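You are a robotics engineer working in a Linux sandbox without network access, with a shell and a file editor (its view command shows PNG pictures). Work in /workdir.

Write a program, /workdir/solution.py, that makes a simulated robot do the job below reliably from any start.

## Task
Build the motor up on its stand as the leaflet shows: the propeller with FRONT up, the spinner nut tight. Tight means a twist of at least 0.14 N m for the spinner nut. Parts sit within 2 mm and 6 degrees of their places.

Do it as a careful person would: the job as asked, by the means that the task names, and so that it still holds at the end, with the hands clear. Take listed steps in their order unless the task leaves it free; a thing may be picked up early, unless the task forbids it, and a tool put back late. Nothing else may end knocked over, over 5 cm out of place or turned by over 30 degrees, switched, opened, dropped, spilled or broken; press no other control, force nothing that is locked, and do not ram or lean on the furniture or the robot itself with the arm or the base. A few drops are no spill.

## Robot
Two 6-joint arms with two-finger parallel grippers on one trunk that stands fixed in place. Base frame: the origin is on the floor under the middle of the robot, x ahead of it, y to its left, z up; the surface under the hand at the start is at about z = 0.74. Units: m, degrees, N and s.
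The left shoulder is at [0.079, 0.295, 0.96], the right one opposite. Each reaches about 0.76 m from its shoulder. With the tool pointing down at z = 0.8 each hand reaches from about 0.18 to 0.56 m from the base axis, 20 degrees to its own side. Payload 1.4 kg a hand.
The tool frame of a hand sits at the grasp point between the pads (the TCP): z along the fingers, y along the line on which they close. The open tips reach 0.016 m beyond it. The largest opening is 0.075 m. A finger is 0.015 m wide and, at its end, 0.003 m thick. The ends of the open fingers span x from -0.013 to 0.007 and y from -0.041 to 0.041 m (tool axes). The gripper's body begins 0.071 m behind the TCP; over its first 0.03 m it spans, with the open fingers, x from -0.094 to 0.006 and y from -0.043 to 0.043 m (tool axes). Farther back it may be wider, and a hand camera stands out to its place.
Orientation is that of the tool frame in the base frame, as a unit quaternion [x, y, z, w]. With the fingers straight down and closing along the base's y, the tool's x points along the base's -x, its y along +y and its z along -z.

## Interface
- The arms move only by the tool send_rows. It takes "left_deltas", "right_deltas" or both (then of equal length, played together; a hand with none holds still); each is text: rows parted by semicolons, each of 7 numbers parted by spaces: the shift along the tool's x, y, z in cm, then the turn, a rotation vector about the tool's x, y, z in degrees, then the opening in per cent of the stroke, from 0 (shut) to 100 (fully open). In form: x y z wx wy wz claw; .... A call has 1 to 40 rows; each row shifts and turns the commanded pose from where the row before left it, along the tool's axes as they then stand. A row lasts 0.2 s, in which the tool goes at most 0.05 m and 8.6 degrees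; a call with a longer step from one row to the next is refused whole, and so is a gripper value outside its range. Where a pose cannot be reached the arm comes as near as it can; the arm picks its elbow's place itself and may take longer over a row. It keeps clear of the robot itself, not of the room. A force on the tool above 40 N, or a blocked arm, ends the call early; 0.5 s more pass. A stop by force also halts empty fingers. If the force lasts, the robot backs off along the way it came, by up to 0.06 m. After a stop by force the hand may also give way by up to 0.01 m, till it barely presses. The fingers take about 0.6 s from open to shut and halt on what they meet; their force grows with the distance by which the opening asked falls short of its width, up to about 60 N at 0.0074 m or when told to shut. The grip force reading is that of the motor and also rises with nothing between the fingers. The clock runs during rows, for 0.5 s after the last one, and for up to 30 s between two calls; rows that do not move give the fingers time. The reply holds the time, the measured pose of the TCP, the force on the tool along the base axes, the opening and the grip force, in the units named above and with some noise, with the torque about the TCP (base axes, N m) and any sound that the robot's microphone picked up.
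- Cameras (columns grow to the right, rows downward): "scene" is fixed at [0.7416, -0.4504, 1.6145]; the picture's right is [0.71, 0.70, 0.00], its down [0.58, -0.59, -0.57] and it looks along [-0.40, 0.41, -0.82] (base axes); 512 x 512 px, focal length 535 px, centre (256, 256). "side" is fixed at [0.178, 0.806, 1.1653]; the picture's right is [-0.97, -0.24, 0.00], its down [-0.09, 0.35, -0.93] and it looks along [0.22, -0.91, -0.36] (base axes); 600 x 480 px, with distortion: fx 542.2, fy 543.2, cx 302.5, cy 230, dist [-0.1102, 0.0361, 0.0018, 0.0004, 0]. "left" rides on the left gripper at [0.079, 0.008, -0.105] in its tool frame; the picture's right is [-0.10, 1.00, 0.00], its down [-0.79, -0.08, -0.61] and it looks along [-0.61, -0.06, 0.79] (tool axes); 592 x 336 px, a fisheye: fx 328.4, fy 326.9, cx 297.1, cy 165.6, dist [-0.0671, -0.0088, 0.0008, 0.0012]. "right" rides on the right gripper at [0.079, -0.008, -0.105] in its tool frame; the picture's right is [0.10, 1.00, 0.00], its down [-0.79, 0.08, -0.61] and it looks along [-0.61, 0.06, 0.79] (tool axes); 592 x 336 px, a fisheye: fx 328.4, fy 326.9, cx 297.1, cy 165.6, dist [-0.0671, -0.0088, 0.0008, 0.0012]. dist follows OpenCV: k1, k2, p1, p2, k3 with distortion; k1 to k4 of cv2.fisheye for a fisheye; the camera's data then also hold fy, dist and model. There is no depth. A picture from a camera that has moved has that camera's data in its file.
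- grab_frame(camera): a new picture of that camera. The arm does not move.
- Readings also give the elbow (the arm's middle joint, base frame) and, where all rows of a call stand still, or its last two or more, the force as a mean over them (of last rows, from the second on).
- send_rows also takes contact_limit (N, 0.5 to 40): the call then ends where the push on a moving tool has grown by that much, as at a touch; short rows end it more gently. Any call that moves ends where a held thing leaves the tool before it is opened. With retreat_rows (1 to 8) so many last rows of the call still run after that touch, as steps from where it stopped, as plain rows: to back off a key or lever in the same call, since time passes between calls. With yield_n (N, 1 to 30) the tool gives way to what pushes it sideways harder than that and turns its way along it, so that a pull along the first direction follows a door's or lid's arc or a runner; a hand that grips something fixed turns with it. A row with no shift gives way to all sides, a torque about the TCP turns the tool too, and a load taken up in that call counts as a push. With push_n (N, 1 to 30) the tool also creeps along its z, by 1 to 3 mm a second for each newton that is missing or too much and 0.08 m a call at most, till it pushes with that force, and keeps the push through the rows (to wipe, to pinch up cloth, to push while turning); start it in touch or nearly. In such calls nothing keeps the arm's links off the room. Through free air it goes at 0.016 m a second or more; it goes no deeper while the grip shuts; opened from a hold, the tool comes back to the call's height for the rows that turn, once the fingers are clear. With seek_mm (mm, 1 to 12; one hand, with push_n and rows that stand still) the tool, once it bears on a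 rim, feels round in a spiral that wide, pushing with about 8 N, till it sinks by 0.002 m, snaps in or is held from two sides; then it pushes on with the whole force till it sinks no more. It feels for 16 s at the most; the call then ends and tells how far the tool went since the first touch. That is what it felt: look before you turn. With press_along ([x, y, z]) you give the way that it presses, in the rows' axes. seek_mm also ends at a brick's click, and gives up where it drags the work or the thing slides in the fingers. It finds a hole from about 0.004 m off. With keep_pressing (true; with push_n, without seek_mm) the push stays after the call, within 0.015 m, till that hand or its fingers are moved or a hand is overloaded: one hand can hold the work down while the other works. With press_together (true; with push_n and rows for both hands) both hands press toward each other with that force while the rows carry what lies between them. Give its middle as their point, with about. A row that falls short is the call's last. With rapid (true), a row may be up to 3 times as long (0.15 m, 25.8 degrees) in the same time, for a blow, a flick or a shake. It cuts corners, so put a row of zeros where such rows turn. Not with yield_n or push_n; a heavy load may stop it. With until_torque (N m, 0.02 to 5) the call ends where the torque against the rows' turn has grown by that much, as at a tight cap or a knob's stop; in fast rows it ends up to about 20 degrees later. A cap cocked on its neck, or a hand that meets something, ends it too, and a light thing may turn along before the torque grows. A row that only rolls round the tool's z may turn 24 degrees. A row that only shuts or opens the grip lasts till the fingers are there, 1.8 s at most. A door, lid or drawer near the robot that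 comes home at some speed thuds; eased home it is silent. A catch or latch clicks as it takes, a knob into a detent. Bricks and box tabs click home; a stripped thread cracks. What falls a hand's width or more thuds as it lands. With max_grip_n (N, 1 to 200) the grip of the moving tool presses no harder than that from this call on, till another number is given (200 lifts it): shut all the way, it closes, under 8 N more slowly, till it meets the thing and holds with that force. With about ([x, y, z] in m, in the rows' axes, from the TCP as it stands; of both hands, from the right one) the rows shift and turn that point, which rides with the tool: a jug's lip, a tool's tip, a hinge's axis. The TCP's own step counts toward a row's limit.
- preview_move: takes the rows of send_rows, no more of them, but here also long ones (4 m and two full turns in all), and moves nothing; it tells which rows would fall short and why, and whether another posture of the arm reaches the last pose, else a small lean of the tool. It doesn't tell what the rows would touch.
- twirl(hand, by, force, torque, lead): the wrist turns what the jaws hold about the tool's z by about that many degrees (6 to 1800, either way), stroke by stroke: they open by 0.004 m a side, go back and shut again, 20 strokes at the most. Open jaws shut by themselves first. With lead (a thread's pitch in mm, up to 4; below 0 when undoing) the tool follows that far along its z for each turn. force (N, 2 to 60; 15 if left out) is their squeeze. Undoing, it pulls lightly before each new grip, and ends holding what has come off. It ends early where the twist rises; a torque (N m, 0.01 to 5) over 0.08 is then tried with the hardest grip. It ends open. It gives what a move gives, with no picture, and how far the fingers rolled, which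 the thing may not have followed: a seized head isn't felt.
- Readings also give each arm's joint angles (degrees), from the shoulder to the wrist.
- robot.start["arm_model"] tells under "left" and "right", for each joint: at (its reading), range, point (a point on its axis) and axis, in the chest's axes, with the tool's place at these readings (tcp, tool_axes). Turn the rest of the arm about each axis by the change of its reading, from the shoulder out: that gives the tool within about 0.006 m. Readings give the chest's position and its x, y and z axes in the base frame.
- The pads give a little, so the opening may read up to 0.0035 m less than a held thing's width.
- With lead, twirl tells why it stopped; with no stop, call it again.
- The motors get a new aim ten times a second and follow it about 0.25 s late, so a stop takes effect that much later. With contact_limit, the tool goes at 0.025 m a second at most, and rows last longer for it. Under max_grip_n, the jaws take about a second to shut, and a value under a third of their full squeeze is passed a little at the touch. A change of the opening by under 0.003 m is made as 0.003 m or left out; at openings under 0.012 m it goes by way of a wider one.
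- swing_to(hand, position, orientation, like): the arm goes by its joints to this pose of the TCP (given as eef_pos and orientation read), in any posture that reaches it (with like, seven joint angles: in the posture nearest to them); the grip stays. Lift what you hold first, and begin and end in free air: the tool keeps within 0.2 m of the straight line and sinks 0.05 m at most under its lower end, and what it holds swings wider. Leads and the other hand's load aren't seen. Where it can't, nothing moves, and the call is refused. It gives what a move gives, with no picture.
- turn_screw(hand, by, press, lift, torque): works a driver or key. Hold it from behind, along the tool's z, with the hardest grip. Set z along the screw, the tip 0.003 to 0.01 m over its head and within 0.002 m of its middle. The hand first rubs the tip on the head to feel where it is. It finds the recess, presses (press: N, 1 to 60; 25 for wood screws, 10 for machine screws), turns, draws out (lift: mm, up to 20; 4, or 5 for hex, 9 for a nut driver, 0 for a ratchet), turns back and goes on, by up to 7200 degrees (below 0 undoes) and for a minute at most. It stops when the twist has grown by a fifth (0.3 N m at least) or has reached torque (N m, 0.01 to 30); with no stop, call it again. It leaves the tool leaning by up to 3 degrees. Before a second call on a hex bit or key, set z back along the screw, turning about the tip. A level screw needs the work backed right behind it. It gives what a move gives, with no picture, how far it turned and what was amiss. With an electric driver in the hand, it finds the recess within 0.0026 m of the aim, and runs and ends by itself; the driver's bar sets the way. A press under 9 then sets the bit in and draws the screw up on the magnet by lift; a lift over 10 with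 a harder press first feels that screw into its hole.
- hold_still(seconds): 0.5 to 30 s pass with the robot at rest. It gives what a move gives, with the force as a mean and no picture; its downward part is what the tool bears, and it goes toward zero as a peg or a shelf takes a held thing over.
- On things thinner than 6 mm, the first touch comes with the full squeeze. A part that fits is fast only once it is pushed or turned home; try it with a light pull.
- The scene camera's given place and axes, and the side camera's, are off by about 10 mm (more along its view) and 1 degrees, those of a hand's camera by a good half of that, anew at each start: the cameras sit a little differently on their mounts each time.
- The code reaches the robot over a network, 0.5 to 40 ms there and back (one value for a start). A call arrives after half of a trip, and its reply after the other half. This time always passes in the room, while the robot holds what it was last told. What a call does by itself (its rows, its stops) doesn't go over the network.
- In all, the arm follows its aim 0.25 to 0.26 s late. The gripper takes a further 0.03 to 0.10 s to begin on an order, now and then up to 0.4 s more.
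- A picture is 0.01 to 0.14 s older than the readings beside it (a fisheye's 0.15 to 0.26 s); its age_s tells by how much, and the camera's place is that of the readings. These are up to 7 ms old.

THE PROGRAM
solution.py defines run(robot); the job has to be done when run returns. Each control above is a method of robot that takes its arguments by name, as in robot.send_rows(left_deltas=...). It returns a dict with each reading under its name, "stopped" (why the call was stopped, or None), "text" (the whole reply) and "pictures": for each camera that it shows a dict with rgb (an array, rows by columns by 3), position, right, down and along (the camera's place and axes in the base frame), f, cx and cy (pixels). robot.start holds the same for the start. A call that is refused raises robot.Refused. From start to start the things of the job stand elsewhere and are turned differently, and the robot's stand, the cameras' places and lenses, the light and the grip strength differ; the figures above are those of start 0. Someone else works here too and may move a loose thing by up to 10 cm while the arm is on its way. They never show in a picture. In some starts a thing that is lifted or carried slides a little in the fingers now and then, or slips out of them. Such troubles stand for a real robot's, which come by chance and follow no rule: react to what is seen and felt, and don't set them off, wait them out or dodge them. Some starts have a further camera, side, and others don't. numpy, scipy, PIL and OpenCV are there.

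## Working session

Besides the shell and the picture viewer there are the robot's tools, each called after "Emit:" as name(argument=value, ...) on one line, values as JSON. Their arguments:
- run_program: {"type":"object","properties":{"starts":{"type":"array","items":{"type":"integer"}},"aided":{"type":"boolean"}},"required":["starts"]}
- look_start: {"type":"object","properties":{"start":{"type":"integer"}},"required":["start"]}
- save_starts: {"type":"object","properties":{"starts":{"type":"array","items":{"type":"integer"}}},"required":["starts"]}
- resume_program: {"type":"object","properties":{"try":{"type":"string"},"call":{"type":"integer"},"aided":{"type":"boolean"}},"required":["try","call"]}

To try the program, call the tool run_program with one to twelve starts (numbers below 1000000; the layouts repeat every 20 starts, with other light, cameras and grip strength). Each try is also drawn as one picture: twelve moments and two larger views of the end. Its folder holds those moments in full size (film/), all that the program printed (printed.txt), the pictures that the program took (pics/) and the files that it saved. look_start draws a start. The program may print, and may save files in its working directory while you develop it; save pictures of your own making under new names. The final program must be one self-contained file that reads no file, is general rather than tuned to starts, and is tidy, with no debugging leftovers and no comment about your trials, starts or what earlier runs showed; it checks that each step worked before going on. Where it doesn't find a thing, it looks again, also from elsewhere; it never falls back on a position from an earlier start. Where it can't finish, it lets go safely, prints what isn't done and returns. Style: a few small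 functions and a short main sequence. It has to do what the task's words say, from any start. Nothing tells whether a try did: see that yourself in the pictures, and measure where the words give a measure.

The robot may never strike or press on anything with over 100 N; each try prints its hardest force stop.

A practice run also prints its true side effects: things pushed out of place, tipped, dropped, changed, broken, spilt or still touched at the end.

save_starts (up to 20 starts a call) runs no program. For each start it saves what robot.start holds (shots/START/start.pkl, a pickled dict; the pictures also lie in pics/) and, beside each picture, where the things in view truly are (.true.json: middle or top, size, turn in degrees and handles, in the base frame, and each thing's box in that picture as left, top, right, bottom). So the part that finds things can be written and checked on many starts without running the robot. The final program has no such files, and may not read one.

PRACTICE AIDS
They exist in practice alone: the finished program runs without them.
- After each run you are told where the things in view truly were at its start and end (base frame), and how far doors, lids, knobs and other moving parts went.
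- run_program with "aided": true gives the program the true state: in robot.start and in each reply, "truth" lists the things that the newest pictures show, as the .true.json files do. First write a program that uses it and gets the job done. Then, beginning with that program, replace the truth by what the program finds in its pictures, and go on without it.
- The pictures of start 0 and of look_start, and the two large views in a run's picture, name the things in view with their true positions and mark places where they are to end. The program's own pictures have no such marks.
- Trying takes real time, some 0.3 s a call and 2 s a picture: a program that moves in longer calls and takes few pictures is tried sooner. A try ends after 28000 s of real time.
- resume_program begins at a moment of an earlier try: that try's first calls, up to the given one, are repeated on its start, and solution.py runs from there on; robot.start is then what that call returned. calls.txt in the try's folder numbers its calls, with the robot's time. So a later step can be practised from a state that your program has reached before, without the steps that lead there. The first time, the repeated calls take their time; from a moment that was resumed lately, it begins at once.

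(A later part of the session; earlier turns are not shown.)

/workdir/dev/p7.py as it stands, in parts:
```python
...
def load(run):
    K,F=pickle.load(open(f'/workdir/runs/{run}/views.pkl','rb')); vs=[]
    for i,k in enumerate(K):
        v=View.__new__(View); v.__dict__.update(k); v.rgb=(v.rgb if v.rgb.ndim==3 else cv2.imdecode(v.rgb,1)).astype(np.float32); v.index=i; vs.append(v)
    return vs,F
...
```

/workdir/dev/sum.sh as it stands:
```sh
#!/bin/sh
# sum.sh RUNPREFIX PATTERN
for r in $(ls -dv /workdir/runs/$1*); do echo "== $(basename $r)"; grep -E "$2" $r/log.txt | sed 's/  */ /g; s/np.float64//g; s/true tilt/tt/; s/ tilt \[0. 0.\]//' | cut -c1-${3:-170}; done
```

```bash
cd /workdir && grep GRIP runs/025_start41/log.txt | cut -c1-60; python3 - <<'E'
import pickle,glob,numpy as np
np.set_printoptions(precision=0,suppress=True)
K,F=pickle.load(open('runs/025_start41/views.pkl','rb'))
for t,n,i,w,f in F:
    if t in('carried',): print(n,[np.degrees(K[j]['motors']) for j in (i[0],i[0]+1)])
for r in sorted(glob.glob('runs/025_*/views.pkl')):
    K,F=pickle.load(open(r,'rb'))
    M=np.degrees([K[i[0]]['motors'] for t,n,i,w,f in F if t in('carried','ready')])
    print(r[9:16],M.min(0),M.max(0))
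E
grep -c "out of reach" runs/02[345]*/log.txt | grep -v ":0"; dev/sum.sh 025 "^land" | awk '/==/{printf "\n%s ",$2;next}{printf "%s/%s ",$2,$3}'
```

```text
GRIP stator left 22.0 5.292 5.292 room 0.027
GRIP bell left 30.0 -23.957 -23.957 room 0.037
GRIP drive hub left 30.0 -24.89 -24.89 room 0.067
GRIP backplate right 15.0 7.122 7.122 room 0.022
GRIP propeller right 15.0 -89.0 -0.035 room 0.07
GRIP washer right 15.0 -5.681 -5.681 room 0.034
GRIP spinner nut left 30.0 -4.176 -4.176 room 0.1
stator [array([41., 62., 35., 64., 89., -0.]), array([41., 62., 39., 60., 89., -0.])]
bell [array([41., 48., 62., 44., 89., -0.]), array([41., 49., 64., 40., 89., -0.])]
bell [array([41., 49., 61., 44., 89., -0.]), array([41., 49., 64., 40., 89.,  0.])]
bell [array([41., 48., 63., 43., 89., -0.]), array([41., 49., 65., 40., 89.,  0.])]
bell [array([41., 49., 61., 44., 89., -0.]), array([41., 50., 63., 41., 89., -0.])]
drive hub [array([41., 48., 54., 51., 89., -0.]), array([41., 49., 58., 46., 89., -0.])]
backplate [array([30., 40., 65., 57., 90.,  2.]), array([30., 39., 69., 53., 90.,  2.])]
propeller [array([ 31.,  41.,  63.,  62., 100.,  41.]), array([31., 40., 67., 58., 99., 41.])]
washer [array([ 31.,  41.,  63.,  62., 100.,  42.]), array([ 31.,  41.,  67.,  58., 100.,  42.])]
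spinner nut [array([41., 49., 52., 52., 89., -0.]), array([41., 49., 56., 48., 89., -0.])]
start13 [-13.  19.  55.  16.  77. -83.] [ 41.  59. 128.  64. 102.  42.]
start15 [ -8.  23.  43.  22.  74. -78.] [ 42.  58. 122.  75.  98.  39.]
start17 [ -6.  13.  58.  20.  80. -46.] [ 50.  48. 137.  64. 106.  88.]
start18 [-13.  14.  48.  19.  76. -77.] [ 43.  50. 134.  71. 100.  40.]
start41 [-6. 27. 35.  6. 89. -0.] [ 41.  70. 118.  64. 105.  91.]
start44 [ -6.  10.  74.  16.  77. -83.] [ 45.  44. 139.  57. 103.  48.]
start46 [ -2.  11.  64.  16.  72. -83.] [ 47.  55. 139.  57.  99.  48.]
start47 [-17.  16.  40.  13.  84. -12.] [ 53.  60. 133.  68. 103.  83.]
start48 [ -9.  14.  63.  20.  75. -77.] [ 48.  54. 135.  64.  99.  42.]
start49 [ -6.  16.  46.  18.  76. -90.] [ 45.  52. 133.  65. 101.  43.]
start51 [-15.  21.  43.  -2.  60. -78.] [ 47.  60. 129.  71. 106.  32.]
start52 [36. 42. 62. 43. 89. -0.] [51. 56. 69. 51. 90. -0.]
runs/025_start41/log.txt:2

025_start13 0.589/0.696 0.767/0.786 0.678/0.681 0.5/0.542 0.767/0.6 0.5/0.495 0.767/0.954 
025_start15 0.589/0.372 0.5/0.652 0.678/0.748 0.678/0.767 0.856/0.832 0.5/0.64 0.856/0.995 
025_start17 0.678/0.558 0.5/0.389 0.767/0.579 1.122/0.025 0.767/0.88 0.944/0.381 0.589/0.433 0.856/0.548 
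025_start18 0.678/0.873 0.589/0.342 0.767/0.838 1.211/0.674 0.589/0.54 0.678/0.603 0.5/0.34 
025_start41 0.678/0.203 0.678/0.775 0.5/0.401 0.767/0.423 0.944/0.501 0.5/0.638 0.944/0.3 0.767/0.858 0.944/0.815 1.211/0.768 
025_start44 0.944/0.84 0.767/0.218 0.678/0.593 1.211/0.377 0.767/0.442 0.767/0.658 0.767/0.796 
025_start46 0.767/0.43 0.589/0.489 0.767/0.784 0.678/0.33 0.767/0.654 0.678/0.631 0.856/0.747 
025_start47 0.856/0.845 1.033/0.122 0.767/0.618 1.122/0.262 0.678/0.871 0.5/0.588 0.944/1.139 
025_start48 0.767/0.375 0.767/0.888 0.678/0.554 0.589/0.349 0.5/0.232 0.678/0.693 0.5/0.35 0.589/0.605 
025_start49 0.589/0.22 0.5/0.502 0.767/0.435 0.678/0.1 0.767/0.751 0.589/0.222 0.856/0.496 
025_start51 1.122/0.752 0.589/0.447 0.767/0.758 0.856/0.696 0.944/1.057 0.678/0.835 0.678/0.265 
025_start52 0.678/0.571 
```

```bash
cd /workdir; ls; ls src dev; wc -l src/*; cat dev/build.sh
```

```text
__pycache__
dev
pics
runs
shots
solution.py
src
src_022
src_023
start0
view
dev:
base0.py
base1.py
big.py
build.sh
cam0.py
dbg.py
fing.py
fit0.py
fits.py
grid0.py
kin0.py
lint.py
m2.py
m3.py
mont.py
moved.py
n1.py
n2.py
n3.py
n4.py
n5.py
n6.py
n7.py
n8.py
p1.py
p2.py
p3.py
p4.py
p5.py
p6.py
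p7.py
p8.py
plot.py
prof.py
prof2.py
reach.py
seg.sh
startposes.pkl
sum.sh
t1.py
t10.py
t11.py
t12.py
t2.py
t3.py
t4.py
t5.py
t6.py
t7.py
t8.py
t9.py
v4.pkl

src:
a_vision.py
b_arm.py
c_job.py
debug.py
x1.py
x2.py
x3.py
x4.py
x5.py
x6.py
x7.py
x8.py
x9.py
y0.py
y1.py
z_drop.py
z_edge.py
z_safe.py
   525 src/a_vision.py
   236 src/b_arm.py
   576 src/c_job.py
    31 src/debug.py
    23 src/x1.py
    32 src/x2.py
    88 src/x3.py
   102 src/x4.py
   100 src/x5.py
   112 src/x6.py
   107 src/x7.py
   108 src/x8.py
    19 src/x9.py
    29 src/y0.py
    36 src/y1.py
    18 src/z_drop.py
    38 src/z_edge.py
     7 src/z_safe.py
  2187 total
#!/bin/sh
cd /workdir/src && cat a_vision.py debug.py b_arm.py "$@" > ../solution.py && python3 -m py_compile ../solution.py
```

```bash
cd /workdir; cat src/a_vision.py
```

```text
"""Builds the motor up on its stand: stator, bell, drive hub, backplate, propeller, washer, nut.

All places are in the board's frame: z = 0 on its top, x and y along its printed grid. The grid
tells the true pose of a hand camera in each picture, which corrects the arm's own readings.
Lengths are in metres; poses are 4 x 4 matrices.
"""
from contextlib import contextmanager, suppress
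from dataclasses import dataclass
from functools import cached_property

import cv2
import numpy as np
from scipy import ndimage
from scipy.linalg import block_diag
from scipy.spatial.transform import Rotation

log_fit = lambda *a: None  #DBG
MM = 0.001
GRID = 0.05
BOARD_HEIGHT, TABLE, PEG = 0.752, -0.012, 0.012
UP = np.array([0.0, 0.0, 1.0])
PLAN_STEP = 0.003
PLAN = np.mgrid[0.204:0.72:PLAN_STEP, -0.6:0.6:PLAN_STEP]    # the part of the bench within the arms' reach


# ---------------------------------------------------------------- the parts

@dataclass(frozen=True)
class Shape:
    """A round thing, in mm above its foot."""
    name: str
    colour: str
    clear: float          # the least fit of its edges in close views
    patch: tuple          # half length, half width and height of the patch of its colour
    pieces: tuple         # bottom first, each a convex stack of (radius, height) rings
    marks: tuple = ()     # rings that show on top faces
    rest: float = 0.0     # height of its foot where it is laid out (m)

    @property
    def radius(self):
        return max(r for r, _ in self.pieces[0]) * MM

    @property
    def height(self):
        return self.pieces[0][-1][1] * MM

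    @property
    def top(self):
        return self.pieces[-1][-1][1] * MM

    def middle(self, where):
        return apply(where, UP * self.height / 2)


BLADE = 0.14
STAND = Shape('stand', 'grey', 0.5, (55, 55, 8),
              (((25, 50), (25, 56)), ((10, 58),), ((7, 58), (7, 82.7), (6, 84))), ((3, 83.6),))
STATOR = Shape('stator', 'copper', 0.42, (19, 19, 21),
               (((20.1, 2), (20.1, 20), (17.5, 21.7)),), ((11, 22), (7.2, 21.6)))
BELL = Shape('bell', 'red', 0.5, (24, 24, 24),
             (((25, 0), (25, 27.5), (22.6, 30)), ((3.9, 30), (3.9, 66.2), (3.3, 67))), ((22.6, 30),))
HUB = Shape('drive hub', 'yellow', 0.55, (12, 12, 7), (((13, 0), (13, 7.8)),), ((12.8, 8), (4.4, 7.8)), PEG)
BACKPLATE = Shape('backplate', 'blue', 0.55, (22, 22, 4), (((23, 0), (23, 4.8)),), ((22.8, 5), (4.4, 4.8)), PEG)
PROPELLER = Shape('propeller', 'orange', 0.45, (140, 11, 6),
                  (((11.1, 0), (11.1, 10.5)),), ((11, 10.5), (4.2, 10.5)), PEG)
WASHER = Shape('washer', 'metal', 0.6, (11, 11, 3), (((12, 0), (12, 3.8)),), ((11.9, 3.9), (4.5, 3.9)), PEG)
NUT = Shape('spinner nut', 'metal', 0.38, (9, 9, 27),
            (((12.6, 0), (12.8, 12), (11.8, 21), (9.9, 27), (7.6, 31), (4.6, 34), (1.8, 35.4)),))


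# ---------------------------------------------------------------- geometry

def unit(v):
    return v / (np.linalg.norm(v, axis=-1, keepdims=True) + 1e-12)


def pose(position=(0, 0, 0), turn=(0, 0, 0)):
    """A pose from a position and a rotation vector or matrix."""
    result = np.eye(4)
    result[:3, :3] = turn if np.ndim(turn) == 2 else Rotation.from_rotvec(turn).as_matrix()
    result[:3, 3] = position
    return result


def inverse(a):
    return pose(-a[:3, 3] @ a[:3, :3], a[:3, :3].T)


def apply(a, points):
    return np.asarray(points) @ a[:3, :3].T + a[:3, 3]


def moved(a, shift=(0, 0, 0), turn=(0, 0, 0), about=None):
    """The pose turned about a point (its own origin if none is given), then shifted."""
    about = a[:3, 3] if about is None else np.asarray(about)
    return pose(about + shift, turn) @ pose(-about) @ a


def difference(a, b):
    """The shift and the rotation vector that take pose b to pose a."""
    return np.r_[a[:3, 3] - b[:3, 3], Rotation.from_matrix(a[:3, :3] @ b[:3, :3].T).as_rotvec()]


def yaw_of(direction):
    return np.degrees(np.arctan2(direction[1], direction[0]))


def facing(where, yaw):
    """The pose turned about its own z so that its x points toward yaw."""
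    side = unit(np.cross(where[:3, 2], [np.cos(np.radians(yaw)), np.sin(np.radians(yaw)), 0]))
    return pose(where[:3, 3], np.column_stack([np.cross(side, where[:3, 2]), side, where[:3, 2]]))


def is_near(where, point):
    return np.linalg.norm(where[:3, 3] - point) < 8 * MM


def is_upright(where):
    return where[2, 2] > 0.6


def maximise(score, spread, rounds=10, count=250):
    """Cross-entropy search around zero; score(candidates, fine) rates many candidates at once."""
    rng = np.random.default_rng(0)
    mean, cov = np.zeros(len(spread)), np.eye(len(spread))
    for step in range(rounds):
        tried = rng.multivariate_normal(mean, cov, count * (4 if step == 0 else 1))
        best = tried[np.argsort(-score(tried * spread, step >= rounds // 3))[:count // 10]]
        mean, cov = best.mean(0), 1.4 * np.cov(best.T) + 0.03 * cov
    return mean * spread


def displaced(points, moves, about):
    """The points under each of many moves (shift, rotation vector) about one point."""
    turns = Rotation.from_rotvec(moves[:, 3:]).as_matrix()
    return (points - about) @ turns.transpose(0, 2, 1) + (about + moves[:, :3])[:, None]


# ---------------------------------------------------------------- pictures

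def sample(image, pixels):
    pixels = pixels.astype(np.float32)
    return cv2.remap(image, pixels[..., 0], pixels[..., 1], cv2.INTER_CUBIC)


def ramp(value, low, high):
    return np.clip((value - low) / (high - low), 0, 1)


class View:
    """A picture of a hand's fisheye camera, with that camera's pose."""

    def __init__(self, picture):
        self.rgb = picture['rgb'].astype(np.float32)
        axes = np.column_stack([picture['right'], picture['down'], picture['along']])
        self.pose = pose(picture['position'], Rotation.from_matrix(axes).as_matrix())
        self.focal = np.array([picture['f'], picture.get('fy', picture['f'])])
        self.centre = np.array([picture['cx'], picture['cy']])
        self.lens = np.r_[np.asarray(picture['dist'])[::-1], 1.0]
        self.grippers = []    # (tool pose, opening) of the hands that may hide things
        self.on_grid = False

    def project(self, points):
        local = (points - self.pose[:3, 3]) @ self.pose[:3, :3]
        off_axis = np.hypot(local[..., 0], local[..., 1]) + 1e-12
        angle = np.minimum(np.arctan2(off_axis, local[..., 2]), 1.5)
        scale = angle * np.polyval(self.lens, angle ** 2) / off_axis
        return local[..., :2] * scale[..., None] * self.focal + self.centre

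    def rays(self, pixels):
        """Unit directions in the camera's axes."""
        flat = (pixels - self.centre) / self.focal
        angle = bent = np.linalg.norm(flat, axis=-1, keepdims=True)
        for _ in range(8):
            angle = bent / np.polyval(self.lens, angle ** 2)
        return np.concatenate([unit(flat) * np.sin(angle), np.cos(angle)], -1)

    def shows(self, points):
        """Which points lie in the picture and not behind a gripper."""
        pixels = self.project(points)
        seen = np.all((pixels > 3) & (pixels < np.array(self.rgb.shape[1::-1]) - 4), axis=-1)
        sight = points[:, None] + unit(self.pose[:3, 3] - points)[:, None] * (
            np.linalg.norm(self.pose[:3, 3] - points, axis=1)[:, None] * np.linspace(0, 0.95, 120) ** 2)[..., None]
        for tool, opening in self.grippers:
            seen &= ~in_gripper(apply(inverse(tool), sight), opening).any(1)
        return seen

    @cached_property
    def tints(self):
        """Logarithms of red, of blue over green and of brightness, all relative to the board's."""
        r, g, b = np.log(cv2.GaussianBlur(self.rgb, (0, 0), 1.2) + 4).transpose(2, 0, 1)
        board = (2 * g - r - b > 0.25) & (g > r) & (g > b) & (g > 3.6)
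        return [t - np.median(t[board] if board.any() else t) for t in (r - g, b - g, g)]

    @cached_property
    def colours(self):
        """For each colour, how much each pixel has it (0 to 1)."""
        red, blue, light = self.tints
        grey = ramp(red + blue, 0.08, 0.25) * ramp(red, 0.75, 0.55) * ramp(blue - red, 0.2, 0.08)
        warm = ramp(red, 0.55, 0.75) * ramp(red, 1.6, 1.35) * ramp(blue, 0.1, -0.1)
        return {
            'green': ramp(np.hypot(red, blue), 0.22, 0.12) * ramp(light, -1.0, -0.7),
            'grey': grey,
            'metal': grey * ramp(light, -0.45, -0.15),
            'red': ramp(red, 0.8, 1.1) * ramp(blue, -0.35, -0.15),
            'orange': warm,
            'copper': warm,
            'yellow': ramp(red, 0.15, 0.3) * ramp(red, 0.8, 0.65) * ramp(blue, -0.25, -0.45),
            'blue': ramp(blue, 0.38, 0.52) * ramp(red, 0.4, 0.25),
        }

    @cached_property
    def edges(self):
        """Coarse and fine maps of edge strength, as vectors at twice the edge normal's angle."""
        gx, gy = (ndimage.gaussian_filter(self.rgb, (0.9, 0.9, 0), order=o) for o in ((0, 1, 0), (1, 0, 0)))
        doubled = np.dstack([(gx * gx - gy * gy).sum(2), (2 * gx * gy).sum(2)])
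        strength = np.sqrt(np.linalg.norm(doubled, axis=2))
        nearby = cv2.GaussianBlur(strength, (0, 0), 4) + 1.5 * np.median(strength)
        fine = unit(doubled) * np.sqrt(strength / nearby)[..., None] / 1.5
        return cv2.GaussianBlur(fine, (0, 0), 1.5), fine


def in_gripper(points, opening):
    """Which points (tool axes) lie in a finger or the gripper's body, with a little margin."""
    x, y, back = points[..., 0], np.abs(points[..., 1]) - opening / 2, 0.017 - points[..., 2]
    finger = (back > 0) & (x > -0.008 - 0.72 * back) & (y > -0.0005) & (y < 0.004 + 0.1 * back + 4 * back ** 2)
    body = (back > 0.078) & (x > -0.12)
    return (finger | body) & (x < 0.008) & (y < 0.026) & (back < 0.25)


# ---------------------------------------------------------------- the camera on its mount

FINGER_OUTLINE = np.array([(-37.8, 0, -29), (-6.2, 0, 16), (6.9, 0, 16), (6.9, 2.7, 16),
                           (6.7, 7.3, -9.7), (6.7, 13.5, -25)]) * MM


def find_mount(view, nominal, opening):
    """The camera's true pose in the tool's frame, from the outline of the dark fingers."""
    view.pose = nominal
    points, ahead = [], []
    for side in (-1, 1):
        corners = (FINGER_OUTLINE + [0, opening / 2, 0]) * [1, side, 1]
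        for a, b, count in zip(corners, corners[1:], (16, 6, 4, 10, 10)):
            points += [a + (b - a) * (i + 0.5) / count for i in range(count)]
            ahead += [unit(b - a) * side * 1e-4] * count
    points = np.array(points)
    normals = unit(view.project(points + ahead) - view.project(points))[:, ::-1] * [1, -1]
    slopes = [np.dstack([ndimage.gaussian_filter(view.rgb[..., 1], blur, order=o) for o in ((0, 1), (1, 0))])
              for blur in (2.5, 0.9)]
    slopes = [s / np.sqrt(np.linalg.norm(s, axis=2, keepdims=True) + 0.5) for s in slopes]

    def score(moves, fine):
        pixels = view.project(displaced(points, moves, np.zeros(3)))
        return (sample(slopes[fine], pixels) * normals).sum(-1).mean(1) - 100 * (moves[:, 3:] ** 2).sum(1)

    move = maximise(score, np.array([8, 5, 8, 5, 5, 5]) * 1e-3, rounds=14, count=1000)
    return inverse(pose(move[:3], move[3:])) @ nominal


# ---------------------------------------------------------------- the camera over the grid

def grid_points(view):
    """Pixels on the board's thin bright lines, their normals and their weights."""
    grey = np.log(view.rgb @ np.float32([0.3, 0.55, 0.15]) + 8)
    gx, gy, gxx, gyy, gxy = (ndimage.gaussian_filter(grey, 1.2, order=o)
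                             for o in ((0, 1), (1, 0), (0, 2), (2, 0), (1, 1)))
    split = np.hypot((gxx - gyy) / 2, gxy)
    bend = split - (gxx + gyy) / 2
    angle = 0.5 * np.arctan2(-2 * gxy, gyy - gxx)
    normal = np.dstack([np.cos(angle), np.sin(angle)])
    to_crest = normal * ((gx * normal[..., 0] + gy * normal[..., 1]) / np.maximum(bend, 1e-9))[..., None]
    board = ndimage.binary_erosion(view.colours['green'] > 0.3, iterations=4)
    noise = np.median(split[board]) if board.any() else 1.0
    crest = board & (np.abs(to_crest).max(2) <= 0.5) & (bend > 4 * noise) & (split > 1.8 * noise)
    return np.argwhere(crest)[:, ::-1] + to_crest[crest], normal[crest], np.minimum(bend[crest] / noise / 10, 1)


def on_board(camera, rays):
    """Where rays (camera axes) meet the board's plane."""
    world = rays @ camera[:3, :3].T
    return camera[:2, 3] - world[:, :2] * camera[2, 3] / np.minimum(world[:, 2:], -1e-3)


def search_grid(camera, rays, across, pivot):
    """A rough camera pose from one that is some degrees off: the one that makes the lines most regular."""
    def waves(moves):
        turns = Rotation.from_rotvec(moves[:, :3]).as_matrix()
        eye = pivot + turns @ (camera[:3, 3] - pivot) + moves[:, 3:] * UP
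        world = rays @ (turns @ camera[:3, :3]).transpose(0, 2, 1)
        place = eye[:, across] - world[:, np.arange(len(rays)), across] * eye[:, 2:] / np.minimum(world[..., 2], -1e-3)
        return np.exp(2j * np.pi * place / GRID) @ np.eye(2)[across]

    move = maximise(lambda moves, _: np.abs(waves(moves)).sum(1), np.array([0.05, 0.05, 0.05, 0.008]), 6, 1000)
    shift = -np.angle(waves(move[None])[0]) * GRID / (2 * np.pi)
    return moved(camera, np.r_[shift, move[3]], move[:3], pivot)


def fit_grid(view, pivot, rough):
    """Corrects view.pose by the grid. Returns how sure that is (an information matrix), or None."""
    pixels, normals, weights = grid_points(view)
    rays = view.rays(pixels)
    places = on_board(view.pose, rays)
    along = np.abs(unit(on_board(view.pose, view.rays(pixels + normals[:, ::-1] * [1, -1])) - places))
    across = along.argmin(1)
    pixel_size = np.abs(on_board(view.pose, view.rays(pixels + normals)) - places)[np.arange(len(rays)), across]
    usable = (along.min(1) < 0.42) & (pixel_size < 0.003) & (pixel_size > 1e-5)
    if usable.sum() < 150:
        return None
    rays, across, pixel_size, weights = (a[usable] for a in (rays, across, pixel_size, weights))
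    some = slice(None, None, len(rays) // 400 + 1)
    camera = search_grid(view.pose, rays[some], across[some], pivot) if rough else view.pose

    def misses(move):
        place = on_board(moved(camera, move[:3], move[3:], pivot), rays)[np.arange(len(rays)), across]
        return ((place + GRID / 2) % GRID - GRID / 2) / pixel_size

    move = np.zeros(6)
    for width in (20, 16, 12, 9, 6, 4, 3, 2, 1.5, 1.5, 1.5):
        miss = misses(move)
        slope = np.column_stack([misses(move + step) - miss for step in np.eye(6) * 1e-6]) / 1e-6
        weight = weights * ramp((miss / width) ** 2, 1, 0) ** 2 * (np.abs(slope).max(1) < 1e5)
        information = slope.T @ (slope * weight[:, None])
        move -= np.linalg.solve(information + 1e4 * width * np.eye(6), slope.T @ (weight * miss))
    hits = np.abs(misses(move)) < 1
    view.stats = (len(hits), round(hits.mean(), 2), np.bincount(across[hits], minlength=2))  #DBG
    if hits.mean() < 0.55 or np.bincount(across[hits], minlength=2).min() < 30:
        return None
    view.pose, view.on_grid = moved(camera, move[:3], move[3:], pivot), True
    return information


# ---------------------------------------------------------------- parts in pictures

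def ring(radius, height, count=72):
    angle = np.linspace(0, 2 * np.pi, count, endpoint=False)
    return np.column_stack([radius * np.cos(angle), radius * np.sin(angle), np.full(count, height)]) * MM


def resampled(loop, spacing):
    """Evenly spaced points along a closed loop."""
    loop = np.vstack([loop, loop[:1]])
    length = np.r_[0, np.cumsum(np.linalg.norm(np.diff(loop, axis=0), axis=1))]
    at = np.linspace(0, length[-1], max(12, int(length[-1] / spacing)), endpoint=False)
    return np.column_stack([np.interp(at, length, column) for column in loop.T])


class Outline:
    """The edges that a shape at about a given pose shows in a view."""

    def __init__(self, shape, view, where, spacing=1.2 * MM):
        self.shape, self.view, self.about = shape, view, shape.middle(where)
        loops, hulls = [], []
        for piece in shape.pieces:
            points = apply(where, np.vstack([ring(*r) for r in piece]))
            pixels = view.project(points).astype(np.float32)
            order = cv2.convexHull(pixels, returnPoints=False)[:, 0]
            loops.append((points[order], piece[-1][1]))
            hulls.append((pixels[order], piece[-1][1]))
        loops += [(apply(where, ring(*mark)), mark[1]) for mark in shape.marks]
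        rows = []
        for index, (loop, top) in enumerate(loops):
            points = resampled(loop, spacing)
            pixels = view.project(points)
            normals = unit(np.roll(pixels, -1, 0) - np.roll(pixels, 1, 0))[:, ::-1] * [1, -1]
            free = [all(cv2.pointPolygonTest(hull, tuple(p), False) < 0 for hull, high in hulls if high > top + 1)
                    for p in pixels]
            rows.append(np.column_stack([points, normals, np.full(len(points), index)])[free])
        rows = np.vstack(rows)
        seen = view.shows(rows[:, :3])
        self.share = seen.mean()
        self.points, self.normals, self.rim = rows[seen, :3], rows[seen, 3:5], rows[seen, 5] == 0

    def rate(self, moves, fine):
        """For each move, how well the edges fit and how well the colour does."""
        pixels = self.view.project(displaced(self.points, moves, self.about))
        nx, ny = self.normals.T
        edge = (sample(self.view.edges[fine], pixels) * np.column_stack([nx * nx - ny * ny, 2 * nx * ny])).sum(-1)
        colour, rim = self.view.colours[self.shape.colour], pixels[:, self.rim]
        middle = rim.mean(1, keepdims=True)
        inside = sum(sample(colour, middle + (rim - middle) * k).mean(1) for k in (0.5, 0.8)) / 2
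        outside = sample(colour, middle + (rim - middle) * 1.25).mean(1)
        return edge.mean(1), inside - (outside if self.shape is not STAND else 0.3)


def outlines(shape, views, where, **options):
    found = [Outline(shape, view, where, **options) for view in views]
    return [o for o in found if o.share > 0.3 and o.rim.sum() > 5]


def rating(seen, moves, fine, colour_weight):
    rates = [o.rate(moves, fine) for o in seen]
    return np.average([edge + colour_weight * colour for edge, colour in rates], 0, [o.share for o in seen])


def refine(shape, views, where, spread):
    """The best pose near the given one, and its (edge, colour) fit.

    spread: how far off the given one may be, in mm sideways, in mm in height and degrees of tilt.
    """
    side, up, tilt = spread[0] * MM, spread[1] * MM, np.radians(spread[2])
    spread, axes = np.array([side, side, up, tilt, tilt, 0]), block_diag(np.eye(3), where[:3, :3].T)
    for limit in (np.inf, 1):
        seen = outlines(shape, views, where)
        if not seen:
            return where, np.zeros(2)
        move = maximise(lambda moves, fine: rating(seen, moves @ axes, fine or limit == 1, 0.1 if fine else 0.6),
                        np.minimum(spread, limit * np.array([MM, MM, MM, 0.03, 0.03, 1]))) @ axes
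        where = moved(where, move[:3], move[3:], seen[0].about)
    return where, np.average([o.rate(move[None], True) for o in seen], 0, [o.share for o in seen])[:, 0]


def footprints(shape):
    """Filters for a plan of the bench that answer to the shape's patch, one for each way that it may lie."""
    length, width, _ = shape.patch
    x, y = np.mgrid[-55:56, -55:56] * PLAN_STEP / MM
    for angle in np.radians(range(0, 180, 4 if length > width else 180)):
        u, v = x * np.cos(angle) + y * np.sin(angle), y * np.cos(angle) - x * np.sin(angle)
        inside, gap, near = (np.hypot(u / (length + more), v / (width + more)) < 1 for more in (0, 9, 18))
        yield inside / inside.sum() - 2 * (near ^ gap) / (near ^ gap).sum()


def around(point, reach):
    """A square area of the bench's plan."""
    return np.maximum(np.abs(PLAN[0] - point[0]), np.abs(PLAN[1] - point[1])) < reach


def patches(shape, views, area, height):
    """The places in an area where the views agree best on a patch of the shape's colour and size."""
    plan = np.dstack([*PLAN, np.full(PLAN.shape[1:], height)])
    votes, voters = 0, 0.5
    for view in views:
        coarse = plan[2::4, 2::4]
        seen = view.shows(coarse.reshape(-1, 3)).reshape(coarse.shape[:2])
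        seen = cv2.resize(seen.astype(float), plan.shape[1::-1]) > 0.99
        votes, voters = votes + sample(view.colours[shape.colour], view.project(plan)) * seen, voters + seen
    votes = ndimage.white_tophat(votes / voters, int(3 * shape.patch[0] * MM / PLAN_STEP) + 4)
    answer = np.max([cv2.filter2D(votes, -1, kernel) for kernel in footprints(shape)], axis=0)
    peaks = (answer == ndimage.maximum_filter(answer, 15)) & area
    return plan[peaks][np.argsort(-answer[peaks])[:20]] * [1, 1, 0]


def stances(shape):
    """How a loose part may rest, likeliest first: a weight, the height of its patch and its poses at the origin."""
    for floor in sorted({shape.rest, 0, TABLE}, reverse=True):
        yield 0.85 if floor < 0 else 1, floor + shape.patch[2] * MM, [pose(UP * floor)]
    for floor in (0, TABLE) if shape in (STATOR, BELL, NUT) else ():
        lying = [pose(UP * (floor + shape.radius), axis * np.radians(102)) for axis in unit(ring(1, 0, 12))]
        yield 0.85, floor + shape.radius, [each @ pose(-UP * shape.height / 2) for each in lying]


def merit(fit, count):
    """How good an (edge, colour) fit over so many views is."""
    return (fit[0] + 0.2 * fit[1]) * ramp(fit[1], 0.0, 0.08) * count / (count + 0.5)


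def candidates(shape, views, places, poses):
    """Those of the poses, at any of the places, that fit best, with their merits."""
    steps = np.arange(-3 - shape.patch[1] // 6, 4 + shape.patch[1] // 6) * 2 * MM
    moves = np.array([(x, y, 0, 0, 0, 0) for x in steps for y in steps])
    rough = []
    for where in (moved(each, place) for place in places for each in poses):
        seen = outlines(shape, views, where, spacing=3 * MM)
        if seen:
            rates = rating(seen, moves, False, 0.2)
            rough.append((rates.max(), moved(where, moves[rates.argmax(), :3])))
    for _, where in sorted(rough, key=lambda r: -r[0])[:4]:
        where, fit = refine(shape, views, where, (3, 0, 8 if len(poses) > 1 else 0))
        count = len(outlines(shape, views, where, spacing=3 * MM))
        if merit(fit, count) > 0.3: log_fit('find', shape, [o.view for o in outlines(shape, views, where)], where, fit)  #DBG
        yield where, merit(fit, count)


def find(shape, views, area, least=0.3, enough=np.inf):
    """The best pose of a thing in an area, or None if none has the least merit."""
    found = [(None, least)]
    for weight, height, poses in stances(shape):
        for where, value in candidates(shape, views, patches(shape, views, area, height), poses):
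            if area[around(shape.middle(where), PLAN_STEP)].any():
                found.append((where, weight * value))
        where, best = max(found, key=lambda candidate: candidate[1])
        if best > enough:
            break
    return None if where is None else with_yaw(shape, views, where)


def is_lettering(views, point):
    """Whether two views show one and the same flat pattern on the board at a point."""
    points = np.dstack([*np.mgrid[-15:15:61j, -15:15:61j] * MM + point[:2, None, None], np.zeros((61, 61))])
    patterns = [ndimage.gaussian_laplace(sample(view.rgb[..., 0], view.project(points)), 2).ravel() for view in views]
    return np.corrcoef(patterns)[0, 1] > 0.45


def pinpoint(shape, views, area):
    """The pose of a loose part in close views, even if it leans on something. None if they don't show it."""
    where = find(shape, views, area, least=0.1)
    if where is None or (not is_upright(where) and is_lettering(views, shape.middle(where))):
        return None
    where, fit = refine(shape, views, where, (1, 0, 0))
    log_fit('locate', shape, views, where, fit)  #DBG
    leans = np.vstack([np.zeros(3), unit(ring(1, 0, 8 if fit[0] < shape.clear else 0)) * 0.4])
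    leaning, better = max((refine(shape, views, moved(where, turn=lean, about=shape.middle(where)), (4, 5, 12))
                           for lean in leans), key=lambda result: result[1][0])
    log_fit('leaning', shape, views, leaning, better)  #DBG
    if better[0] > fit[0] + 0.12:
        where, fit = leaning, better
    return with_yaw(shape, views, where) if fit[0] > shape.clear and fit[1] > 0.1 else None


def with_yaw(shape, views, where):
    """A part's pose; the propeller's is turned so that its x lies along the blades."""
    if shape is not PROPELLER:
        return where
    points = np.stack([apply(where, ring(r, 5, 360)) for r in np.linspace(25, 0.95 * BLADE / MM, 12)], axis=1)
    votes = sum((sample(view.colours['orange'], view.project(points))
                 * view.shows(points.reshape(-1, 3)).reshape(360, -1)).sum(1) for view in views)
    turn = ndimage.gaussian_filter1d(votes[:180] + votes[180:], 6, mode='wrap').argmax()
    return where @ pose(turn=UP * np.radians(turn))


def shows_front(view, where):
    """Whether the word FRONT darkens one side of the top of the propeller's hub."""
    x, y = np.mgrid[-6:6:25j, 6:8.6:6j] * MM
    bands = [apply(where, np.dstack([x, y * side, np.full(x.shape, PROPELLER.height)])) for side in (1, -1)]
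    darker, lighter = sorted(sample(view.rgb[..., 0], view.project(band)).mean() for band in bands)
    return darker < 0.94 * lighter
```

```bash
cd /workdir; cat src/b_arm.py src/debug.py src/z_safe.py
```

```text
# ---------------------------------------------------------------- the arms

JOINTS = [0, 1, 3, 4, 5, 6]
FRICTION = np.radians([0.3, 0.75, 0.55, 0.42, 0.42, 0.38])    # how far each joint trails its aim
PLAY = np.radians([0.2, 0.08, 0.08, 0.08, 0.1, 0.1])          # and how far it may stand from its reading
STIFFNESS = np.array([80, 80, 80, 40, 10, 10])                # N m for each radian
LEAST_ELBOW = np.radians(32)
STROKE = 0.075


class Trouble(Exception):
    """A step did not work."""


class Kinematics:
    def __init__(self, model, chest):
        self.home = np.radians(model['at'])[JOINTS]
        self.limits = np.radians(np.array(model['range'])[JOINTS] + [3, -3])
        self.limits[2, 0] = LEAST_ELBOW
        self.points = np.array(model['point'])[JOINTS] + chest
        self.axes = unit(np.array(model['axis'])[JOINTS])
        self.tool = pose(model['tcp'] + chest, Rotation.from_matrix(np.transpose(model['tool_axes'])).as_matrix())

    def forward(self, joints):
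        """The tool's pose and its Jacobian."""
        chain, axes, points = np.eye(4), [], []
        turns = Rotation.from_rotvec(self.axes * (joints - self.home)[:, None]).as_matrix()
        for turn, axis, point in zip(turns, self.axes, self.points):
            axes.append(chain[:3, :3] @ axis)
            points.append(apply(chain, point))
            chain = chain @ pose(point - turn @ point, turn)
        tool = chain @ self.tool
        return tool, np.hstack([np.cross(axes, tool[:3, 3] - points), axes]).T

    def solve(self, target, joints):
        """The joints that come nearest to a pose, and whether they reach it."""
        weights = np.array([1, 1, 1, 0.15, 0.15, 0.15])
        for _ in range(40):
            tool, jacobian = self.forward(joints)
            miss, jacobian = difference(target, tool) * weights, jacobian * weights[:, None]
            if np.abs(miss).max() < 1e-5:
                return joints, True
            pull = jacobian.T @ miss
            jacobian = jacobian * np.where(pull > 0, joints < self.limits[:, 1], joints > self.limits[:, 0])
            step = np.linalg.solve(jacobian.T @ jacobian + 1e-5 * np.eye(6), jacobian.T @ miss)
            joints = np.clip(joints + step / max(1, np.abs(step).max() / 0.3), *self.limits.T)
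        return joints, False


class Arm:
    """One arm, moved in the board's frame. Each picture of the grid improves its calibration."""

    def __init__(self, robot, side):
        self.robot, self.side = robot, side
        ARMS.append(self)  #DBG
        self.chain = Kinematics(robot.start['arm_model'][side], np.array(robot.start['chest position']))
        self.base, self.offsets = pose(-UP * BOARD_HEIGHT), np.zeros(6)
        self.doubt = np.diag(np.r_[[0.03] * 6, 0.03, 0.03, 0.005, [0.01] * 3] ** 2)
        self.heading, self.opening = np.zeros(6), STROKE
        self.held = None    # the pose of a held part in the tool's frame
        self.read(robot.start)
        self.aim = self.joints
        self.commanded = self.chain.forward(self.joints)[0]
        view = View(robot.start['pictures'][side])
        self.mount = find_mount(view, inverse(self.commanded) @ view.pose, self.width)
        self.calibrate(view)

    def read(self, reply):
        self.reply, self.width = reply, reply[f'{self.side}_gripper_width']
        joints = np.radians(reply[f'{self.side}_joint angles'])[JOINTS]
        tool, jacobian = self.chain.forward(joints)
        self.joints = joints + np.linalg.pinv(jacobian[:3]) @ (reply[f'{self.side}_eef_pos'] - tool[:3, 3])

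    def tool_at(self, joints):
        return self.base @ self.chain.forward(joints + self.offsets)[0]

    @property
    def tool(self):
        return self.tool_at(self.joints)

    @property
    def part(self):
        return self.tool @ self.held

    def holding(self, where):
        """The tool's pose that puts the held part there."""
        return where @ inverse(self.held)

    def joints_for(self, target, near):
        self.chain.limits += self.offsets[:, None]
        joints, reached = self.chain.solve(inverse(self.base) @ target, near + self.offsets)
        self.chain.limits -= self.offsets[:, None]
        return joints - self.offsets, reached

    def reaches(self, *targets):
        return all(self.joints_for(target, self.chain.home)[1] for target in targets)

    @property
    def shoulder(self):
        return apply(self.base, self.chain.points[0])

    @property
    def drift(self):
        """How far the tool is from where the robot reads it."""
        return (self.tool - self.chain.forward(self.joints)[0])[:3, 3]

    @property
    def miss(self):
        """How far the tool is from its aim."""
        return np.linalg.norm((self.tool - self.tool_at(self.aim))[:3, 3])

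    @property
    def twist(self):
        return self.reply[f'{self.side}_ft_torque'][2]

    def bearing(self, point):
        return yaw_of(point - self.shoulder)

    def calibrate(self, view):
        """Places a picture by the grid and lets a Kalman filter learn the arm's errors from it."""
        tool = self.tool
        lever = np.cross(np.eye(3), tool[:3, 3] - self.shoulder).T
        slope = np.hstack([self.chain.forward(self.joints + self.offsets)[1],
                           np.block([[np.eye(3), lever], [np.zeros((3, 3)), np.eye(3)]])])
        expected = slope @ self.doubt @ slope.T
        view.pose = tool @ self.mount
        information = fit_grid(view, tool[:3, 3], rough=np.trace(expected[3:, 3:]) > 0.02 ** 2)
        if information is not None:
            miss = difference(view.pose @ inverse(self.mount), tool)
            noise = 4 * np.linalg.inv(information) + np.diag(np.r_[[1e-4] * 3, [1e-3] * 3] ** 2)
            gain = self.doubt @ slope.T @ np.linalg.inv(expected + noise)
            change = gain @ miss
            self.doubt = self.doubt - gain @ slope @ self.doubt
            self.offsets = self.offsets + change[:6]
            self.base = moved(self.base, change[6:9], change[9:], self.shoulder)
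            log('  grid', self.side, view.stats[:2], 'miss', mmdeg(miss), 'sd', np.sqrt(np.diag(noise))[:3] * 1e3)  #DBG
        else:  #DBG
            log('  NO GRID', self.side, getattr(view, 'stats', None))  #DBG
        view.pose = self.tool @ self.mount
        view.grippers = [(self.tool, self.width)]
        keep(view, self)  #DBG
        return view

    def look(self):
        reply = self.robot.grab_frame(camera=self.side)
        note_truth(reply)  #DBG
        return self.calibrate(View(reply['pictures'][self.side]))

    def row(self, step):
        return ' '.join(f'{v:.2f}' for v in (*step[:3] * 100, *np.degrees(step[3:]), 100 * self.opening / STROKE))

    def allows(self, *targets):
        """Whether the robot would take this way, which it does not if it comes too near itself."""
        poses = [self.commanded] + [self.chain.forward(self.joints_for(t, self.aim)[0])[0] for t in targets]
        rows = [self.row(difference(inverse(a) @ b, np.eye(4))) for a, b in zip(poses, poses[1:])]
        log('PREVIEW', self.robot.preview_move(**{f'{self.side}_deltas': '; '.join(rows)})['text'])  #DBG
        return 'short' not in self.robot.preview_move(**{f'{self.side}_deltas': '; '.join(rows)})['text']

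    def send(self, commands, **options):
        """Sends joint positions as rows and waits for the arm to come to rest."""
        rows = []
        for joints in [*commands, commands[-1], commands[-1]]:
            step = difference(inverse(self.commanded) @ self.chain.forward(joints)[0], np.eye(4))
            step /= max(1, np.linalg.norm(step[:3]) / 0.049, np.linalg.norm(step[3:]) / np.radians(8.4))
            step = np.r_[step[:3].round(4), np.radians(np.degrees(step[3:]).round(1))]
            self.commanded = self.commanded @ pose(step[:3], step[3:])
            rows.append(self.row(step))
        self.doubt[:6, :6] += np.diag(PLAY ** 2)
        for first in range(0, len(rows), 40):
            self.read(self.robot.send_rows(**{f'{self.side}_deltas': '; '.join(rows[first:first + 40])}, **options))
            log_move(self, len(rows), options)  #DBG
            if self.reply['stopped'] or 'out of reach' in self.reply['text']:
                log('STOPPED', self.reply['text'].split('\n')[-1:], self.reply['stopped'])  #DBG
                self.aim, self.heading = self.joints, np.zeros(6)
                self.catch_up(1)
                raise Trouble(self.reply['stopped'] or f'the {self.side} arm cannot go there')

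    def catch_up(self, share):
        """In free air: lets the next move make up for a share of what the last one missed."""
        self.commanded = self.chain.forward(self.aim + self.heading * FRICTION + share * (self.joints - self.aim))[0]

    def line(self, targets, speed):
        """Joint positions, one a row, along straight lines through the poses."""
        path = [self.aim]
        for target in targets:
            start = self.tool_at(path[-1])
            way = difference(target, start)
            count = int(max(np.linalg.norm(way[:3]) / (0.2 * speed), np.linalg.norm(way[3:]) / 0.1)) + 1
            for share in np.arange(1, count + 1) / count:
                path.append(self.joints_for(moved(start, way[:3] * share, way[3:] * share), path[-1])[0])
        return path[1:]

    def move(self, *targets, speed=0.15, **options):
        """Goes along straight lines, each joint's aim leading it by its friction."""
        commands = []
        for joints in self.line(targets, speed):
            self.heading = np.clip(self.heading + 6 * (joints - self.aim) / FRICTION, -1, 1)
            self.aim = joints
            commands.append(joints + self.heading * FRICTION)
        self.send(commands, **options)
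        if self.miss > 9 * MM and not options:
            self.catch_up(0.25)

    def wiggle(self, target, speed=0.05, size=2.3, press=0):
        """Goes a short way while shaking the joints less and less, which frees them of their friction.

        Once there, the fingertips press down with so many newtons.
        """
        path = self.line([target], speed)
        sizes = np.r_[[size] * len(path), np.linspace(size, 0.8, 7), 0]
        shaking = np.outer(sizes * (-1) ** np.arange(len(sizes))[::-1], FRICTION * [1, -1, 1, -1, 1, 1])
        tool, jacobian = self.chain.forward(path[-1])
        give = np.r_[-UP, np.cross(tool[:3, :3] @ TIP, -UP)] @ jacobian / STIFFNESS
        pressing = np.outer(ramp(np.arange(len(sizes)), len(path) - 1, len(path) + 2), press * give)
        self.aim, self.heading = path[-1], np.zeros(6)
        self.send(np.array(path + path[-1:] * 8) + shaking + pressing)

    def settle(self, target, tries=1):
        """Goes a short way through free air, as exactly as it can."""
        for _ in range(tries):
            self.wiggle(target)
            if self.miss > 18 * MM:
                raise Trouble(f'something is in the way of the {self.side} hand')
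            self.catch_up(np.clip(self.miss / (3 * MM), 0.3, 0.8))
            if self.miss < 1 * MM:
                break

    def grip(self, opening, **options):
        """Opens or shuts the fingers and waits until they are there or press on something."""
        self.opening = min(opening, STROKE)
        for _ in range(3):
            self.send([self.aim + self.heading * FRICTION], **options)
            if abs(self.width - self.opening) < 2 * MM or (not opening and self.reply[f'{self.side}_finger_force'] > 10):
                break
import pickle, time, sys  #DBG
np.set_printoptions(precision=2, suppress=True, linewidth=200)  #DBG
KEPT, TRUTH, LOGF, FITS = [], {}, [], []  #DBG
def log(*a):  #DBG
    if not LOGF: LOGF.append(open('log.txt', 'w'))  #DBG
    print(*[round(float(x), 3) if isinstance(x, (float, np.floating)) else x for x in a], file=LOGF[0], flush=True)  #DBG
def mmdeg(d): return np.r_[d[:3] * 1e3, np.degrees(d[3:])]  #DBG
def note_truth(r):  #DBG
    for t in r.get('truth', []): TRUTH[t['name']] = t  #DBG
def keep(view, arm):  #DBG
    view.index = len(KEPT); log('  view', view.index)  #DBG
    KEPT.append(dict(rgb=view.rgb.astype(np.uint8), pose=view.pose, focal=view.focal, centre=view.centre, lens=view.lens, grippers=view.grippers, on_grid=view.on_grid, side=arm.side, mount=arm.mount, motors=arm.joints, truth=dict(TRUTH), t=arm.reply['t']))  #DBG
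def log_move(arm, n, options):  #DBG
    r, s = arm.reply, arm.side  #DBG
    extra = [l for l in r['text'].split('\n') if not l.startswith(('t:', 'left_', 'right_', 'chest', 'left joints', 'right joints'))]  #DBG
    log('  t', r['t'], s[0], n, sys._getframe(2).f_code.co_name, options or '', 'at', arm.tool[:3, 3] * 1e3, 'err', mmdeg(difference(arm.tool, arm.tool_at(arm.aim))), 'F', r.get(s + '_mean force', r[s + '_wrist_force']), 'M', r[s + '_ft_torque'], 'w', arm.width * 1e3, r[s + '_finger_force'], extra or '')  #DBG
NAMES = {'stand': 'motor stand', 'stator': 'wound stator', 'bell': 'motor bell', 'drive hub': 'drive hub', 'backplate': 'spinner backplate', 'propeller': 'large propeller', 'washer': 'propeller washer', 'spinner nut': 'spinner nut'}  #DBG
ARMS = []  #DBG
def true_place(shape):  #DBG
    if NAMES[shape.name] not in TRUTH or 'motor board' not in TRUTH: return None  #DBG
    t, b = TRUTH[NAMES[shape.name]], np.array(TRUTH['motor board']['centre'][:2])  #DBG
    drift = (ARMS[0].tool - ARMS[0].chain.forward(ARMS[0].joints)[0])[:2, 3]  #DBG
    return np.r_[np.array(t['centre'][:2]) + np.round((b + drift) / GRID) * GRID - b, t['foot_top_z'][0] - .752], t['tilt'], t['yaw']  #DBG
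def log_fit(tag, shape, views, where, fit):  #DBG
    FITS.append((tag, shape.name, [v.index for v in views], where, fit))  #DBG
    t = true_place(shape)  #DBG
    log(' FIT', tag, shape.name, [v.index for v in views], (where[:3, 3] * 1e3).round(1), 'tilt', np.degrees(where[:2, 2]).round(), 'fit', fit, *(('ERR', ((where[:3, 3] - t[0]) * 1e3).round(1), 'true tilt', t[1], 'yaw', t[2]) if t else ()))  #DBG
def dump():  #DBG
    for k in KEPT: k['rgb'] = cv2.imencode('.png', k['rgb'])[1]  #DBG
    pickle.dump((KEPT, FITS), open('views.pkl', 'wb'))  #DBG
def test_drop(bench, step): pass  #DBG


_run = run
def run(robot):
    try: _run(robot)
    except Exception:
        dump(); raise
```

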